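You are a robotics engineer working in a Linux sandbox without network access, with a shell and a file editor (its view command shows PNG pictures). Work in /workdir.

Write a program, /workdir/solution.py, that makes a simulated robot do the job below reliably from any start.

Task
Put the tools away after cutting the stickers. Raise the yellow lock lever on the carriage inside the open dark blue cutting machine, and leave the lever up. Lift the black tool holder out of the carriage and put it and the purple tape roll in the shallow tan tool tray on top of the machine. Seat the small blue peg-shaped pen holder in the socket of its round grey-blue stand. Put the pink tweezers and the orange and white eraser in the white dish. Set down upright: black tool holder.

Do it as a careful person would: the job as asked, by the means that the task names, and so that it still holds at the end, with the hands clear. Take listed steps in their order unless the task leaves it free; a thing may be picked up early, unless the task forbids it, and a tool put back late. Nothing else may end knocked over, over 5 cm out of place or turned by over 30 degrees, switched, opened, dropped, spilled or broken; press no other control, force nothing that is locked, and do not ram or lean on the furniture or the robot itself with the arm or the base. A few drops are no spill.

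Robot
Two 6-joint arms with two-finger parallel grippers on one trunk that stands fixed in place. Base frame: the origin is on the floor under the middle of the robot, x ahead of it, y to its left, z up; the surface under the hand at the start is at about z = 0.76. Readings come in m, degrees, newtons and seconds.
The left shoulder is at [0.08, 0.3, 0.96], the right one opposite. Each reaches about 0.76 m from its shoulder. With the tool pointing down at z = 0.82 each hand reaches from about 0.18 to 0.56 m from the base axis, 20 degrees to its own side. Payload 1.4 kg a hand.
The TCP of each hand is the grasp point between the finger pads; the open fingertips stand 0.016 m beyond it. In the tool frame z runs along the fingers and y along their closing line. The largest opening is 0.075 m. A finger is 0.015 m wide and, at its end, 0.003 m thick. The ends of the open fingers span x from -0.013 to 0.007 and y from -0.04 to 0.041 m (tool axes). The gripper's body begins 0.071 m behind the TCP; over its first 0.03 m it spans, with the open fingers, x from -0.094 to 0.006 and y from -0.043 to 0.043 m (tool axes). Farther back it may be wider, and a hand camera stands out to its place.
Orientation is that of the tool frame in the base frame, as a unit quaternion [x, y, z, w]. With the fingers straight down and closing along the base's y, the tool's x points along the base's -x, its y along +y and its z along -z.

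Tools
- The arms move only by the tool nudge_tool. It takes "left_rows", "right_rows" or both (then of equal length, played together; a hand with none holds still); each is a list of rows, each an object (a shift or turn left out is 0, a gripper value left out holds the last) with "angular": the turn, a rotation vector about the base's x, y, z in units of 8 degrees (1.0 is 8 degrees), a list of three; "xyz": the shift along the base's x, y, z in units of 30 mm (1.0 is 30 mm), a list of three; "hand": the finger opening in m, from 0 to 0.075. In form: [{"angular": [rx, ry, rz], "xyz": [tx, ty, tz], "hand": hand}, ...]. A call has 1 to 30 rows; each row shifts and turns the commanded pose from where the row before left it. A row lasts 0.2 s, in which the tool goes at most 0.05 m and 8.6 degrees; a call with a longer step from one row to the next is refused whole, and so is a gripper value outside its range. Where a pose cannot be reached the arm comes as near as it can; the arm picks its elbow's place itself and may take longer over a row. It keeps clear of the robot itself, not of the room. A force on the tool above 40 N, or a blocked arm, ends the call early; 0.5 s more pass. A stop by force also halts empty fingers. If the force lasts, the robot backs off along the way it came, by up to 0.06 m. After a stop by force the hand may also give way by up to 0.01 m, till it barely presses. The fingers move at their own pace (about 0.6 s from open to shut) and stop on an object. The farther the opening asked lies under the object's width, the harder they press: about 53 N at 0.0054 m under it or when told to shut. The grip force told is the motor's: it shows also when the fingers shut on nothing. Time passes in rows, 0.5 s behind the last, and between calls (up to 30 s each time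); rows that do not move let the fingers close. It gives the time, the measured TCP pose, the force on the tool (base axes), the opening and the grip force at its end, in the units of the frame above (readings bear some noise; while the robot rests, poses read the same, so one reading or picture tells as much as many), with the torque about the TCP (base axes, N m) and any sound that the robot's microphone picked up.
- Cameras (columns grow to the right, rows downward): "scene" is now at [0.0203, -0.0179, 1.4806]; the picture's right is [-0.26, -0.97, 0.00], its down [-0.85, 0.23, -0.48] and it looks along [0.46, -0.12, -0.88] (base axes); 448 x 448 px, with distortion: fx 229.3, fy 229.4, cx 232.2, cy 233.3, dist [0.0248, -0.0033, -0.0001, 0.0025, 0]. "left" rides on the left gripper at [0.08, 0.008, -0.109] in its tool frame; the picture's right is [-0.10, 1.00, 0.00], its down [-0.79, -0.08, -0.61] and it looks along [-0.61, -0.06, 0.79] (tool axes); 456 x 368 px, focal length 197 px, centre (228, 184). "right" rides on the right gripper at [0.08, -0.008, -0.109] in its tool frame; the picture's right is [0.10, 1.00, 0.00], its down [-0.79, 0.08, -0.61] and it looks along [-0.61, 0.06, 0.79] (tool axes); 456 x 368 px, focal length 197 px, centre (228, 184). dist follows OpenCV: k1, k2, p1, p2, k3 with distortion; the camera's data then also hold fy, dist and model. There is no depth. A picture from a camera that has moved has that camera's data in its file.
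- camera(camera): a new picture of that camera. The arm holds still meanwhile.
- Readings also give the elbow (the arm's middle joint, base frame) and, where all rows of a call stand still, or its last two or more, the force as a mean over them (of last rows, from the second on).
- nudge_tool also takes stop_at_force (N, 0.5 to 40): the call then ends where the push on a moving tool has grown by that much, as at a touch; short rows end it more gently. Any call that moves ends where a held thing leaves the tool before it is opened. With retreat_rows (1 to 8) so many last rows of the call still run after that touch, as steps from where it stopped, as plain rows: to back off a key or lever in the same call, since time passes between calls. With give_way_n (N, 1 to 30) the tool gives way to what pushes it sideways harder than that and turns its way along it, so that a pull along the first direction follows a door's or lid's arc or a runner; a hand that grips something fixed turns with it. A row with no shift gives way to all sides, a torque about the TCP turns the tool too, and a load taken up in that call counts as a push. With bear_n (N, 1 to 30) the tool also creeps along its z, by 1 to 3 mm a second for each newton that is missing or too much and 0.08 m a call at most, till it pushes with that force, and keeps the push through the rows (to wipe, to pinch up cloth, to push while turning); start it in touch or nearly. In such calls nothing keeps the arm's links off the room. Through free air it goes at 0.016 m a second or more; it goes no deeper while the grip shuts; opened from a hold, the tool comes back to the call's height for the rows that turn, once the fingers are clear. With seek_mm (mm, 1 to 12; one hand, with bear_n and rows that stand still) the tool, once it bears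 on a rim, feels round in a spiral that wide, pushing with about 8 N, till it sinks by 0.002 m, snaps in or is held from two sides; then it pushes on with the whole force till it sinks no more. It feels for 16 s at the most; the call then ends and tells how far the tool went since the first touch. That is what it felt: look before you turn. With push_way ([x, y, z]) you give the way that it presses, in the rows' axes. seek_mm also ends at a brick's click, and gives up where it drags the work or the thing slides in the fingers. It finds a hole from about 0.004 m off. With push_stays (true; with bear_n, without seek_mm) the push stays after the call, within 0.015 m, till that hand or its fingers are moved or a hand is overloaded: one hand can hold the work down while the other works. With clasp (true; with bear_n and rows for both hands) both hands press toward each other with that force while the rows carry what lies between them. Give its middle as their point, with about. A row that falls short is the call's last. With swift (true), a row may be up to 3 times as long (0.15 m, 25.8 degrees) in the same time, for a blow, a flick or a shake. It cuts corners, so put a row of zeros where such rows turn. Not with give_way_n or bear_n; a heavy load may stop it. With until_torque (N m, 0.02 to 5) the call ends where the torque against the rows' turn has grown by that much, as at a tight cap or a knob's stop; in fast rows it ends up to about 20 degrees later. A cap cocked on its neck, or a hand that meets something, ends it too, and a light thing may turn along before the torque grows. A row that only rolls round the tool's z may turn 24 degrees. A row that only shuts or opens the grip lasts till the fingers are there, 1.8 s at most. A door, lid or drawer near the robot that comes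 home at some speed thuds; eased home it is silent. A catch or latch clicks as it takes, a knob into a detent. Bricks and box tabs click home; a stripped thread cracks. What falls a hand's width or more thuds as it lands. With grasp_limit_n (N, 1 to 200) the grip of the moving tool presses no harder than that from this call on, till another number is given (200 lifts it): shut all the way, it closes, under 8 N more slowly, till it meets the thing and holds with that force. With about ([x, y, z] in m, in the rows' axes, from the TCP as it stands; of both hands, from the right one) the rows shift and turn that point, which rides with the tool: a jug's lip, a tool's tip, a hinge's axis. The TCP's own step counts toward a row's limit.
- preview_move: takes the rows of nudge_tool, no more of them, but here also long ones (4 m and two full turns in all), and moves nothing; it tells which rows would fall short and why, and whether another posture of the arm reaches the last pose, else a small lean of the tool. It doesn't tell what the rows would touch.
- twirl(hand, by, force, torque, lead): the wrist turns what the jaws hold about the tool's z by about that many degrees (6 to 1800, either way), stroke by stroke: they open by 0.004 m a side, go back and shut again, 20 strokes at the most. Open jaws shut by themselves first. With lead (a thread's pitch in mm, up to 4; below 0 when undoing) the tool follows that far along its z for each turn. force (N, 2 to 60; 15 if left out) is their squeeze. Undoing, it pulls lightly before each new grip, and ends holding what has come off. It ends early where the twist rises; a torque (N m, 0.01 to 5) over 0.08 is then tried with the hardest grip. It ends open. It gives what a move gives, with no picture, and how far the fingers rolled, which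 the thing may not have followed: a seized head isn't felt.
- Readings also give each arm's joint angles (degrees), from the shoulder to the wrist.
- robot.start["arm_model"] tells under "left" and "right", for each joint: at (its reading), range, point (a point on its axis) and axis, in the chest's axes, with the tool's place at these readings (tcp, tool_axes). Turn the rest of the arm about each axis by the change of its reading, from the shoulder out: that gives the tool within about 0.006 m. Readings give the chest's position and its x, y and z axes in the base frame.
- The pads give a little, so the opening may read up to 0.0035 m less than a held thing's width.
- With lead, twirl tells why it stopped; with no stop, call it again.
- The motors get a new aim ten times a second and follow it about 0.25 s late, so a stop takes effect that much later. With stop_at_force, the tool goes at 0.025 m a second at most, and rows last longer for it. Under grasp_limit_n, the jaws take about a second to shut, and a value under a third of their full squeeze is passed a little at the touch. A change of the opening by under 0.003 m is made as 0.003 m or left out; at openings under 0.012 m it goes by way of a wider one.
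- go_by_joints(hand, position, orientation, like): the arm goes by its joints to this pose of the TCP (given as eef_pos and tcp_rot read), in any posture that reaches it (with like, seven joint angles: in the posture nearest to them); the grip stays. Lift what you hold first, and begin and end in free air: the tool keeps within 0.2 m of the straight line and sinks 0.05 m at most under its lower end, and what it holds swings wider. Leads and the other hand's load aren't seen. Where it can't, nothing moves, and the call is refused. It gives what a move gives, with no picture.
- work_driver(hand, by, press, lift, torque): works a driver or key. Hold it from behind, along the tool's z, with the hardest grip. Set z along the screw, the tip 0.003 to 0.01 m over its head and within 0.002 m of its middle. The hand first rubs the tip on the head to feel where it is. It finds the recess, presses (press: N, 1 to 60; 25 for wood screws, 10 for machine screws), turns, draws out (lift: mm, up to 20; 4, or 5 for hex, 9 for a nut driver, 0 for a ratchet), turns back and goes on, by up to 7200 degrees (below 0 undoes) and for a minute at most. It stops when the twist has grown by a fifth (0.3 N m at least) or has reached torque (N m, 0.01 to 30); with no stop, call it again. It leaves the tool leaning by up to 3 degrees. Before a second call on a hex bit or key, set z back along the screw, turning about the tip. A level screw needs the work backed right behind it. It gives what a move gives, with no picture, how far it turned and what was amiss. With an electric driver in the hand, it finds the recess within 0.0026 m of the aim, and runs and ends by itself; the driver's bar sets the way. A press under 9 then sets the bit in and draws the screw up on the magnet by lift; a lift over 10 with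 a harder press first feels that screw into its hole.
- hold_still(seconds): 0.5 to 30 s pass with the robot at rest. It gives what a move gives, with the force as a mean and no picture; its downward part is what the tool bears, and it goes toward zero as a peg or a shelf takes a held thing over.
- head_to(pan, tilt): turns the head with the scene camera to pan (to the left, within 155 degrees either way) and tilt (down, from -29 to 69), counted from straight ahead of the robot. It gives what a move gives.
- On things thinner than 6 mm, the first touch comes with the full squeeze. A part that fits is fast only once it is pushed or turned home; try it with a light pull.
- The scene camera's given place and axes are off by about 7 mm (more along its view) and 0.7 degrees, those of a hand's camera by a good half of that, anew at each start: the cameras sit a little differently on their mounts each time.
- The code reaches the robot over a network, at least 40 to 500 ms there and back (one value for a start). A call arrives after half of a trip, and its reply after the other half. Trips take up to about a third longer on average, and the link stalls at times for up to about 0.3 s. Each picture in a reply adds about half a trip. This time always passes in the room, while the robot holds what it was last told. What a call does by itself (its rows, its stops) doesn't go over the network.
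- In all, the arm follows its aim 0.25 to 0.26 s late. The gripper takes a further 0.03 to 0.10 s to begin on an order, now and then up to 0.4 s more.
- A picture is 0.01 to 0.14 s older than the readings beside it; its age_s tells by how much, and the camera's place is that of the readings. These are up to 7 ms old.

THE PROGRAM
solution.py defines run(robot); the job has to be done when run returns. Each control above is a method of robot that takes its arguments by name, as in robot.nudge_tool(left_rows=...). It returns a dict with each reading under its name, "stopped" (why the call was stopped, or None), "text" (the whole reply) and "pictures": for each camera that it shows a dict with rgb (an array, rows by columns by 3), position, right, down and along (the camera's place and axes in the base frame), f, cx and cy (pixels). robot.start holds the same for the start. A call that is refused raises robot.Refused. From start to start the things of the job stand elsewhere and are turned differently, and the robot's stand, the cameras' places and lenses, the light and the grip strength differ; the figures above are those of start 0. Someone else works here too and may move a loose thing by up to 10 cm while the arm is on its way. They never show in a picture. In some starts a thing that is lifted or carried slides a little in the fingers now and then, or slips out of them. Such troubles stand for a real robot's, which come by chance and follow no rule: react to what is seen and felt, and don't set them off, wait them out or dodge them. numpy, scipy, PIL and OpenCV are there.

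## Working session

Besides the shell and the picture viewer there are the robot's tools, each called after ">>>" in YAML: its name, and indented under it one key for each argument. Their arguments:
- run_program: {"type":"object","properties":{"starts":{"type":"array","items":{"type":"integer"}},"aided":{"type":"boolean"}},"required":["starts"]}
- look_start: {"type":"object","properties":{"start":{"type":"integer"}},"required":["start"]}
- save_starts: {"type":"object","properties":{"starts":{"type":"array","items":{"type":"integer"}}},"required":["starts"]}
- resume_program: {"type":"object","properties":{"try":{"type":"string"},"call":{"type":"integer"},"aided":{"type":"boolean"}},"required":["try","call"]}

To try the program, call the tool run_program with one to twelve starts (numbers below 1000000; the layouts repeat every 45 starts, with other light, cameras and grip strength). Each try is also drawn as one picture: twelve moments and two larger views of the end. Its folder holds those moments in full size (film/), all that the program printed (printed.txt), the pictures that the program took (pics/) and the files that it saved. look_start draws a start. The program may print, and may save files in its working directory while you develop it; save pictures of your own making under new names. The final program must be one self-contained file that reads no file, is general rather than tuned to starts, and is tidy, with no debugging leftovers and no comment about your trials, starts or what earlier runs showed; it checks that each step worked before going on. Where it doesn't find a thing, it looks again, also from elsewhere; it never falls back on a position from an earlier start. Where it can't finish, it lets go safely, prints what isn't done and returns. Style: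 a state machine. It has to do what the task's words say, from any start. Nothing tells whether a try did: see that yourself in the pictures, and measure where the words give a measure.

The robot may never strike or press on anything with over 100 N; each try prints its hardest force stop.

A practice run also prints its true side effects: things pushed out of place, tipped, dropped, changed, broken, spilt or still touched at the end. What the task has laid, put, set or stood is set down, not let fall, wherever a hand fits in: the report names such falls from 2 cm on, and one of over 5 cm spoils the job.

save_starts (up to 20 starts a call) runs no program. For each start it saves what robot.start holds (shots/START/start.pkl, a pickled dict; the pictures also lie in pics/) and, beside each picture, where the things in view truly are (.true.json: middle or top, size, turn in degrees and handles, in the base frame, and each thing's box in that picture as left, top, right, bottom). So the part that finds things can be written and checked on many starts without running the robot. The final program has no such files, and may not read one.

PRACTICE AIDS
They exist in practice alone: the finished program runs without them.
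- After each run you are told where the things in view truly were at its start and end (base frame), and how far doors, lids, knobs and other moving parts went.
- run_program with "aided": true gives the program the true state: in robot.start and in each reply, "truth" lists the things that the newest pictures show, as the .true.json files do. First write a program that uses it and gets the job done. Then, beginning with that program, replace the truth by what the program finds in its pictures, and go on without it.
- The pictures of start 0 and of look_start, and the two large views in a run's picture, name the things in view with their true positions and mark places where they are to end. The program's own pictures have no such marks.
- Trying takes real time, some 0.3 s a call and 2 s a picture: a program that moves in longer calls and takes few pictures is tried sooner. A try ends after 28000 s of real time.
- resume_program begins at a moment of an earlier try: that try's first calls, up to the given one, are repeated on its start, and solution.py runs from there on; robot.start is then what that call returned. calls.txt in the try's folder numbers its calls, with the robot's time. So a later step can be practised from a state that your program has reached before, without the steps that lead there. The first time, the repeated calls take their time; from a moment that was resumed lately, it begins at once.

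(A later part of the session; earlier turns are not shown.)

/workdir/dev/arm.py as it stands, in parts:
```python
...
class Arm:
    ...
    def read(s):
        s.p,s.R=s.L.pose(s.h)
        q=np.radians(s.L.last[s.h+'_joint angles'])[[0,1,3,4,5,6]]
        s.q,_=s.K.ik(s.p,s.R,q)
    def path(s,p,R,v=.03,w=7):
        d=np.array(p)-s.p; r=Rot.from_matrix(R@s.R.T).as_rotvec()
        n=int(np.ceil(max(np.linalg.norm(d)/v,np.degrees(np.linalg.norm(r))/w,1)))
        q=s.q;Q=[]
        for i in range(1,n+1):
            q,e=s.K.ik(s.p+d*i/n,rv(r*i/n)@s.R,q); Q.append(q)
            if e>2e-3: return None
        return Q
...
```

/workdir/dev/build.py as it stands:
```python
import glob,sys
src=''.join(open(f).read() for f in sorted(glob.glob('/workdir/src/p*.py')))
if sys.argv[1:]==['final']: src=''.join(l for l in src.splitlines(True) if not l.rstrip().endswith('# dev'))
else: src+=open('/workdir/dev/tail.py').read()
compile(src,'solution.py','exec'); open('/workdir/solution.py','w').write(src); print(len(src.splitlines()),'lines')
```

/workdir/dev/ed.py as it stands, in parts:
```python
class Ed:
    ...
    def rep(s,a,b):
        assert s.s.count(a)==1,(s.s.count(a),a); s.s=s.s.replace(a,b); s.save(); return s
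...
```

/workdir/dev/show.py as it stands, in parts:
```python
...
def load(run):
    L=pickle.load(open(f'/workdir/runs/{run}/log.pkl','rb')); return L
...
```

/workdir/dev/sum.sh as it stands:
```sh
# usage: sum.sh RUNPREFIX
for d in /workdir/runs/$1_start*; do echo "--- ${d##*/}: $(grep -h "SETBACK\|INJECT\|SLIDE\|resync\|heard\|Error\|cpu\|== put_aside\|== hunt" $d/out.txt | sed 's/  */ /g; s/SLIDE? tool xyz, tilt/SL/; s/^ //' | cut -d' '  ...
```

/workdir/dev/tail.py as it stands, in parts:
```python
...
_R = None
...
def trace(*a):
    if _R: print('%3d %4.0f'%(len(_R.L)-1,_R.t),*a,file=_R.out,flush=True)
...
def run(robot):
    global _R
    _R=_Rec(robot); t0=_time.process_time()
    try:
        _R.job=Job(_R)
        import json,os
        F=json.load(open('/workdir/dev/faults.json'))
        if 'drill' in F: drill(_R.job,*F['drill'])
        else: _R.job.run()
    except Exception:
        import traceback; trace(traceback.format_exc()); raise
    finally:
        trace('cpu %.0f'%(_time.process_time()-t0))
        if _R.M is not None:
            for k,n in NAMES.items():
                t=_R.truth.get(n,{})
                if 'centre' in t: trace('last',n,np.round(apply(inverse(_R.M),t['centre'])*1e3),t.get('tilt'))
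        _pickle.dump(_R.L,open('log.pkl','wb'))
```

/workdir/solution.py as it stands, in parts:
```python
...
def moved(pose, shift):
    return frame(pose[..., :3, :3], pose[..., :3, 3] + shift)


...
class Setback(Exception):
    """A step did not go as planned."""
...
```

```bash
cd /workdir; cat > dev/t90.py <<'EOF'
import pickle,glob,sys,numpy as np
for r in sorted(glob.glob('runs/0[23][0-9]_start*')):
    if int(r[5:8])<int(sys.argv[1]): continue
    try: L=pickle.load(open(r+'/log.pkl','rb'))
    except Exception: continue
    seq=[]
    for i,(n,kw,o) in enumerate(L):
        if isinstance(o,str): continue
        for t in o.get('truth',[]) or []:
            if t['name']=='holder lock lever':
                v=[t[k] for k in t if k in('angle','turned_to','opened','at','joint','q')]
                if not seq and not v: print(t); sys.exit()
                if not seq or seq[-1][1]!=v: seq.append((i,v))
    meas=[l.split()[0]+':'+l.split()[4] for l in open(r+'/out.txt') if 'lever angle' in l]
    print(r[5:],seq,meas)
EOF
python dev/t90.py 27 | cut -c1-260 | head -5
```

```text
{'name': 'holder lock lever', 'centre': [0.528, 0.146, 0.84], 'handles': [[0.521, 0.145, 0.845]], 'moves': 'turns', 'axis': [0.0, 0.0, 1.0], 'pivot': [0.542, 0.146, 0.838], 'now': 0.0, 'shut_open': [0.0, 75.0]}
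```

```bash
cd /workdir; sed -i "s/v=\[t\[k\] for k in t if k in(.*$/v=t['now']/; s/if not seq and not v: print(t); sys.exit()/pass/" dev/t90.py; python dev/t90.py 20 | cut -c1-200 | awk '{ if ($0 !~ /75.0\)\] \[/ || $0 ~ /:(4|5|6)[05]/) print }' | head -40;  python dev/t90.py 20 | wc -l
```

```text
020_start12 [(0, 0.0), (29, 21.8), (30, 36.0), (31, 48.7), (32, 53.2), (66, 64.1), (67, 75.0)] ['18:0', '34:None', '45:75', '56:55', '69:65']
020_start2 [(0, 0.0), (29, 31.5), (30, 50.4), (31, 74.4), (32, 74.8), (51, 74.9)] ['18:0', '33:75']
020_start23 [(0, 0.0), (29, 39.7), (30, 57.3), (31, 75.0)] ['18:0', '33:60']
021_start12 [(0, 0.0), (27, 37.6), (28, 44.2), (29, 64.7), (64, 69.4), (65, 75.0)] ['18:0', '32:None', '42:75', '53:65', '67:60']
021_start2 [(0, 0.0), (24, 31.0), (25, 50.9), (26, 71.4), (27, 75.0), (28, 74.6), (48, 74.7), (95, 74.8)] ['18:0', '29:55']
024_start12 [(0, 0.0), (29, 25.1), (30, 33.7), (31, 43.8), (32, 56.0), (33, 56.8), (35, 57.3), (62, 65.5), (63, 71.2), (64, 75.0)] ['18:0', '36:65', '47:60', '66:60']
024_start29 [(0, 0.0), (25, 38.9), (26, 56.0), (27, 75.0), (28, 74.7), (64, 74.8)] ['18:0', '29:75']
024_start31 [(0, 0.0), (28, 39.2), (29, 57.7), (30, 75.0), (31, 74.4), (48, 74.5), (57, 74.6)] ['18:0', '32:75']
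025_start32 [(0, 0.0), (27, 47.6), (28, 65.0), (29, 75.0)] ['18:0', '31:60']
025_start37 [(0, 0.0), (24, 0.7), (28, 0.6), (30, 37.6), (31, 61.5), (32, 75.0)] ['18:0', '34:65']
027_start39 [(0, 0.0), (27, 42.4), (28, 61.2), (29, 75.0), (30, 74.8), (86, 74.9)] ['18:0', '31:65']
028_start38 [(0, 0.0), (29, 39.4), (30, 57.3), (31, 75.0), (32, 74.8)] ['18:0', '33:75']
031_start1 [(0, 0.0)] []
031_start12 [(0, 0.0)] []
031_start25 [(0, 0.0)] []
031_start34 [(29, 0.0)] []
032_start20 [(0, 0.0)] []
032_start25 [(0, 0.0)] []
032_start34 [(24, 0.0)] []
032_start7 [(0, 0.0)] []
033_start25 [(0, 0.0), (38, 54.4), (39, 70.8), (40, 75.0), (152, 74.9), (156, 73.8)] ['27:0', '42:75']
034_start47 [(0, 0.0), (23, 31.3), (24, 53.0), (25, 73.7), (26, 74.5), (51, 74.6), (96, 74.7)] ['18:0', '27:55']
034_start52 [(0, 0.0), (30, 30.4), (31, 53.0), (32, 74.3), (33, 74.8), (49, 74.9)] ['18:0', '34:75']
035_start56 [(0, 0.0), (27, 50.0), (28, 65.9), (29, 75.0)] ['18:0', '31:50']
035_start57 [(0, 0.0), (32, 24.0), (33, 36.3), (35, 49.0), (62, 62.6), (63, 75.0)] ['18:0', '38:75', '48:55', '65:55']
035_start59 [(0, 0.0), (29, 43.4), (30, 68.5), (31, 75.0)] ['18:0', '33:65']
035_start60 [(0, 0.0), (26, 0.2), (27, 45.8), (28, 68.9), (29, 75.0), (30, 74.5), (46, 74.6), (59, 74.7)] ['18:0', '31:75']
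035_start62 [(0, 0.0), (27, 40.1), (28, 58.5), (29, 75.0)] ['18:0', '31:65']
035_start64 [(0, 0.0), (28, 31.4), (29, 56.5), (30, 70.9), (31, 75.0), (32, 70.4), (47, 70.5), (48, 70.6), (56, 70.7), (90, 70.8)] ['18:0', '33:70']
68
```

```bash
cd /workdir; cp -r src src_bak9; python - <<'EOF'
import sys; sys.path.insert(0,'dev')
from ed import Ed
e=Ed(7)
e.rep("""            except (Setback, self.robot.Refused, np.linalg.LinAlgError) as trouble:
                print("Setback:", trouble)
                trace("SETBACK", trouble)  # dev
""","""            except Exception as trouble:  # Whatever has gone wrong, a held thing must still be set down safely.
                print("Setback:", trouble)
                trace("SETBACK", trouble if isinstance(trouble, Setback) else __import__("traceback").format_exc())  # dev
""")
e.rep("moved(arm.pose, [-0.028, 0, 0.004])","moved(arm.pose, [-0.028, -0.005, 0.004])")
EOF
cat dev/ed.py; python - <<'EOF'
s=open('/workdir/dev/tail.py').read()
if 'giveup' not in s:
    s=s.replace("""        else: _R.job.run()
""","""        else:
            if os.getcwd().split('start')[-1].split('/')[0] in F.get('giveup',{}):
                global MOST_SETBACKS
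                MOST_SETBACKS=1; name=F['giveup'][os.getcwd().split('start')[-1].split('/')[0]]; job=_R.job; real=job.hover
                def hover(t):
                    ok=real(t)
                    if job.chore.name==name: raise Setback('INJECT give up')
                    return ok
                job.hover=hover
            _R.job.run()
""")
    open('/workdir/dev/tail.py','w').write(s)
EOF
echo '{"giveup":{"69":"black tool holder","72":"pen holder","73":"tweezers"}}' > dev/faults.json; python dev/build.py; grep -n "except Exception as" solution.py
```

```text
class Ed:
    def __init__(s,n):
        import glob; s.p=glob.glob(f'/workdir/src/p{n}_*.py')[0] if isinstance(n,int) else n; s.s=open(s.p).read()
    def rep(s,a,b):
        assert s.s.count(a)==1,(s.s.count(a),a); s.s=s.s.replace(a,b); s.save(); return s
    def between(s,a,b,new):
        i=s.s.index(a); j=s.s.index(b,i) if b else len(s.s); s.s=s.s[:i]+new+s.s[j:]; s.save(); return s
    def save(s): open(s.p,'w').write(s.s)
2197 lines
1473:            except Exception as trouble:  # Whatever has gone wrong, a held thing must still be set down safely.
```

>>> run_program:
  starts: [69,72,73,160]
  aided: true

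```text
start 69: the program ran to its end; ended at 123 s after 70 calls; force stops 0; side effects: none; picture: runs/036_start69/film.png
truly, at the start (base frame, m): washi tape middle [0.47, 0.392, 0.767], turned 21.0 degrees; plotter tool tray top [0.753, 0.1, 0.886], turned -90.0 degrees; holder lock lever middle [0.678, -0.004, 0.84], turned to 0.0 degrees (shut 0.0, open 75.0); contour holder middle [0.679, 0.01, 0.829], turned -90.0 degrees; pen holder middle [0.36, 0.219, 0.785], turned 95.0 degrees; holder stand top [0.44, 0.1, 0.764], turned -90.0 degrees; craft tweezers middle [0.453, -0.185, 0.761], turned 80.0 degrees; sorting dish middle [0.506, -0.352, 0.781], turned -94.0 degrees; eraser middle [0.345, -0.31, 0.766], turned 118.0 degrees; tweezer leg middle [0.452, -0.192, 0.765], turned to -0.0 degrees (shut 0.0, open 3.0); holder stand middle [0.44, 0.1, 0.775], turned -90.0 degrees; plotter front cover middle [0.546, 0.0, 0.783], turned to 119.6 degrees (shut 0.0, open 120.0); start key middle [0.721, -0.14, 0.91], slid to -0.0 (shut 0.0, open 0.002); notebook cover middle [0.712, -0.458, 0.772], turned to -0.0 degrees (shut 0.0, open 180.0); feed key middle [0.721, -0.098, 0.91], slid to -0.0 (shut 0.0, open 0.002); data lead connector middle [0.657, 0.564, 0.764], turned 117.0 degrees
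truly, at the end (base frame, m): washi tape middle [0.47, 0.392, 0.767], turned 21.0 degrees; plotter tool tray top [0.753, 0.1, 0.886], turned -90.0 degrees; holder lock lever middle [0.688, -0.018, 0.84], turned to 75.0 degrees (shut 0.0, open 75.0); contour holder middle [0.743, 0.171, 0.911], turned -98.0 degrees; pen holder middle [0.36, 0.219, 0.785], turned 95.0 degrees; holder stand top [0.44, 0.1, 0.764], turned -90.0 degrees; sorting dish middle [0.506, -0.352, 0.781], turned -94.0 degrees; eraser middle [0.345, -0.31, 0.766], turned 118.0 degrees
truly, parts that move: holder lock lever turns from 0 (shut) to 75 (open) degrees: 0 at the start, 0 to 75 on the way, 75 at the end; tweezer leg turns from 0 (shut) to 3 (open) degrees: -0 at the start, -0 to -0 on the way, -0 at the end; plotter front cover turns from 0 (shut) to 120 (open) degrees: 119.6 at the start, 119.6 to 119.6 on the way, 119.6 at the end; start key slides from 0 (shut) to 2 (open) mm: -0 at the start, -0 to -0 on the way, -0 at the end; notebook cover turns from 0 (shut) to 180 (open) degrees: -0 at the start, -0 to -0 on the way, -0 at the end; feed key slides from 0 (shut) to 2 (open) mm: -0 at the start, -0 to -0 on the way, -0 at the end; plotter control panel turns from 12 (shut) to 62 (open) degrees: 12 at the start, 12 to 12 on the way, 12 at the end; home key slides from 0 (shut) to 2 (open) mm: -0 at the start, -0 to -0 on the way, -0 at the end
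Setback: INJECT give up
Not done: putting the black tool holder in the tray.
Not done: putting the tape roll in the tray.
Not done: putting the pen holder in its stand.
Not done: putting the tweezers in the dish.
Not done: putting the eraser in the dish.

start 72: the program ran to its end; ended at 278 s after 147 calls; force stops 0; side effects: none; picture: runs/036_start72/film.png
truly, at the start (base frame, m): washi tape middle [0.549, 0.336, 0.767], turned -147.0 degrees; plotter tool tray top [0.753, 0.1, 0.886], turned -90.0 degrees; holder lock lever middle [0.678, -0.004, 0.84], turned to 0.0 degrees (shut 0.0, open 75.0); contour holder middle [0.679, 0.01, 0.829], turned -90.0 degrees; pen holder middle [0.336, 0.125, 0.785], turned 131.0 degrees; holder stand top [0.44, 0.1, 0.764], turned -90.0 degrees; craft tweezers middle [0.412, -0.108, 0.761], turned 8.0 degrees; sorting dish middle [0.477, -0.412, 0.781], turned -70.0 degrees; eraser middle [0.348, -0.39, 0.766], turned 110.0 degrees; tweezer leg middle [0.404, -0.109, 0.765], turned to -0.0 degrees (shut 0.0, open 3.0); data lead connector middle [0.657, 0.564, 0.764], turned 117.0 degrees; plotter front cover middle [0.546, 0.0, 0.783], turned to 119.6 degrees (shut 0.0, open 120.0); notebook cover middle [0.712, -0.458, 0.772], turned to -0.0 degrees (shut 0.0, open 180.0); plotter control panel middle [0.753, -0.126, 0.911], turned to 12.0 degrees (shut 12.0, open 62.0); data lead middle [0.735, 0.469, 0.763]; holder stand middle [0.44, 0.1, 0.775], turned -90.0 degrees
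truly, at the end (base frame, m): washi tape middle [0.752, 0.073, 0.893], turned -136.0 degrees; plotter tool tray top [0.753, 0.1, 0.886], turned -90.0 degrees; holder lock lever middle [0.688, -0.023, 0.84], turned to 75.0 degrees (shut 0.0, open 75.0); contour holder middle [0.753, 0.169, 0.911], turned -89.0 degrees; pen holder middle [0.44, 0.101, 0.789], turned 144.0 degrees; holder stand top [0.44, 0.1, 0.764], turned -90.0 degrees; craft tweezers middle [0.412, -0.108, 0.761], turned 8.0 degrees; sorting dish middle [0.477, -0.412, 0.781], turned -70.0 degrees; eraser middle [0.348, -0.39, 0.766], turned 110.0 degrees
truly, parts that move: holder lock lever turns from 0 (shut) to 75 (open) degrees: 0 at the start, 0 to 75 on the way, 75 at the end; tweezer leg turns from 0 (shut) to 3 (open) degrees: -0 at the start, -0 to -0 on the way, -0 at the end; plotter front cover turns from 0 (shut) to 120 (open) degrees: 119.6 at the start, 119.6 to 119.6 on the way, 119.6 at the end; notebook cover turns from 0 (shut) to 180 (open) degrees: -0 at the start, -0 to -0 on the way, -0 at the end; plotter control panel turns from 12 (shut) to 62 (open) degrees: 12 at the start, 12 to 12 on the way, 12 at the end; plotter carriage slides from -52 (shut) to 252 (open) mm: 90 at the start, 90 to 95.1 on the way, 94.8 at the end; home key slides from 0 (shut) to 2 (open) mm: -0 at the start, -0 to -0 on the way, -0 at the end; start key slides from 0 (shut) to 2 (open) mm: -0 at the start, -0 to -0 on the way, -0 at the end
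Setback: INJECT give up
Not done: putting the pen holder in its stand.
Not done: putting the tweezers in the dish.
Not done: putting the eraser in the dish.

start 73: the program ran to its end; ended at 339 s after 183 calls; force stops 0; side effects: none; picture: runs/036_start73/film.png
truly, at the start (base frame, m): washi tape middle [0.451, 0.38, 0.767], turned 151.0 degrees; plotter tool tray top [0.703, 0.15, 0.886], turned -90.0 degrees; holder lock lever middle [0.628, 0.046, 0.84], turned to 0.0 degrees (shut 0.0, open 75.0); contour holder middle [0.629, 0.06, 0.829], turned -90.0 degrees; pen holder middle [0.329, 0.176, 0.785], turned 173.0 degrees; holder stand top [0.39, 0.15, 0.764], turned -90.0 degrees; craft tweezers middle [0.349, -0.169, 0.761], turned 168.0 degrees; sorting dish middle [0.391, -0.353, 0.781], turned -161.0 degrees; eraser middle [0.27, -0.244, 0.766], turned -79.0 degrees; tweezer leg middle [0.356, -0.171, 0.765], turned to -0.0 degrees (shut 0.0, open 3.0); holder stand middle [0.39, 0.15, 0.775], turned -90.0 degrees; plotter front cover middle [0.496, 0.05, 0.783], turned to 119.6 degrees (shut 0.0, open 120.0); notebook cover middle [0.662, -0.408, 0.772], turned to -0.0 degrees (shut 0.0, open 180.0); flowered notebook middle [0.662, -0.408, 0.765], turned -104.0 degrees; home key middle [0.671, -0.132, 0.91], slid to -0.0 (shut 0.0, open 0.002); start key middle [0.671, -0.09, 0.91], slid to -0.0 (shut 0.0, open 0.002)
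truly, at the end (base frame, m): washi tape middle [0.7, 0.122, 0.893], turned 153.0 degrees; plotter tool tray top [0.703, 0.15, 0.886], turned -90.0 degrees; holder lock lever middle [0.638, 0.032, 0.84], turned to 75.0 degrees (shut 0.0, open 75.0); contour holder middle [0.7, 0.22, 0.911], turned -88.0 degrees; pen holder middle [0.393, 0.149, 0.789], turned -177.0 degrees; holder stand top [0.392, 0.15, 0.764], turned -89.0 degrees; craft tweezers middle [0.364, -0.358, 0.793], turned -140.0 degrees; sorting dish middle [0.391, -0.353, 0.781], turned -162.0 degrees; eraser middle [0.27, -0.244, 0.766], turned -79.0 degrees; tweezer leg middle [0.371, -0.353, 0.795], turned to -0.0 degrees (shut 0.0, open 3.0)
truly, parts that move: holder lock lever turns from 0 (shut) to 75 (open) degrees: 0 at the start, 0 to 75 on the way, 75 at the end; tweezer leg turns from 0 (shut) to 3 (open) degrees: -0 at the start, -0 to -0 on the way, -0 at the end; plotter front cover turns from 0 (shut) to 120 (open) degrees: 119.6 at the start, 119.6 to 119.6 on the way, 119.6 at the end; notebook cover turns from 0 (shut) to 180 (open) degrees: -0 at the start, -0 to -0 on the way, -0 at the end; home key slides from 0 (shut) to 2 (open) mm: -0 at the start, -0 to -0 on the way, -0 at the end; start key slides from 0 (shut) to 2 (open) mm: -0 at the start, -0 to -0 on the way, -0 at the end; feed key slides from 0 (shut) to 2 (open) mm: -0 at the start, -0 to -0 on the way, -0 at the end; plotter control panel turns from 12 (shut) to 62 (open) degrees: 12 at the start, 12 to 12 on the way, 12 at the end
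Setback: INJECT give up
Not done: putting the tweezers in the dish.
Not done: putting the eraser in the dish.

start 160: the program ran to its end; ended at 480 s after 224 calls; force stops 0; side effects: none; picture: runs/036_start160/film.png
truly, at the start (base frame, m): washi tape middle [0.117, 0.67, 0.767], turned -44.0 degrees; holder lock lever middle [0.553, 0.547, 0.84], turned to 0.0 degrees (shut 0.0, open 75.0); contour holder middle [0.544, 0.558, 0.829], turned -45.0 degrees; pen holder middle [0.193, 0.596, 0.785], turned 50.0 degrees; holder stand top [0.311, 0.453, 0.764], turned -45.0 degrees; craft tweezers middle [0.485, 0.152, 0.761], turned 89.0 degrees; sorting dish middle [0.69, 0.156, 0.781], turned -42.0 degrees; eraser middle [0.656, 0.008, 0.766], turned -102.0 degrees; plotter front cover middle [0.457, 0.457, 0.783], turned to 119.6 degrees (shut 0.0, open 120.0); holder stand middle [0.311, 0.453, 0.775], turned -45.0 degrees; tweezer leg middle [0.485, 0.145, 0.765], turned to -0.0 degrees (shut 0.0, open 3.0); plotter carriage middle [0.56, 0.573, 0.837], slid to 0.09 (shut -0.052, open 0.252); feed key middle [0.65, 0.511, 0.91], slid to -0.0 (shut 0.0, open 0.002); start key middle [0.68, 0.481, 0.91], slid to -0.0 (shut 0.0, open 0.002); home key middle [0.71, 0.452, 0.91], slid to -0.0 (shut 0.0, open 0.002); craft plotter middle [0.574, 0.574, 0.829], turned -45.0 degrees
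truly, at the end (base frame, m): washi tape middle [0.512, 0.691, 0.893], turned -25.0 degrees; plotter tool tray top [0.532, 0.674, 0.886], turned -45.0 degrees; contour holder middle [0.579, 0.623, 0.911], turned -85.0 degrees; pen holder middle [0.311, 0.452, 0.789], turned 79.0 degrees; holder stand top [0.311, 0.453, 0.764], turned -45.0 degrees; craft tweezers middle [0.709, 0.173, 0.792], turned -153.0 degrees; sorting dish middle [0.69, 0.156, 0.781], turned -42.0 degrees; eraser middle [0.695, 0.149, 0.776], turned -138.0 degrees; holder stand middle [0.311, 0.453, 0.775], turned -45.0 degrees
truly, parts that move: holder lock lever turns from 0 (shut) to 75 (open) degrees: 0 at the start, 0 to 75 on the way, 75 at the end; plotter front cover turns from 0 (shut) to 120 (open) degrees: 119.6 at the start, 119.6 to 119.6 on the way, 119.6 at the end; tweezer leg turns from 0 (shut) to 3 (open) degrees: -0 at the start, -0 to -0 on the way, -0 at the end; plotter carriage slides from -52 (shut) to 252 (open) mm: 90 at the start, 90 to 90.5 on the way, 90.5 at the end; feed key slides from 0 (shut) to 2 (open) mm: -0 at the start, -0 to -0 on the way, -0 at the end; start key slides from 0 (shut) to 2 (open) mm: -0 at the start, -0 to -0 on the way, -0 at the end; home key slides from 0 (shut) to 2 (open) mm: -0 at the start, -0 to -0 on the way, -0 at the end; plotter control panel turns from 12 (shut) to 62 (open) degrees: 12 at the start, 12 to 12 on the way, 12 at the end
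```

```bash
cd /workdir; echo '{"none":{}}' > dev/faults.json; bash dev/sum.sh 036
```

```text
--- 036_start160: 40 heard : click;80 == hunt tape roll;107 SL [ 1.8 -0.2 -1.9 0.9] w 45.0;224 cpu 45;
--- 036_start69: 28 heard : click;47 SETBACK INJECT give up;70 cpu 5;
--- 036_start72: 34 heard : click;133 SETBACK INJECT give up;147 cpu 16;
--- 036_start73: 31 heard : click;160 SETBACK INJECT give up;183 cpu 28;
```

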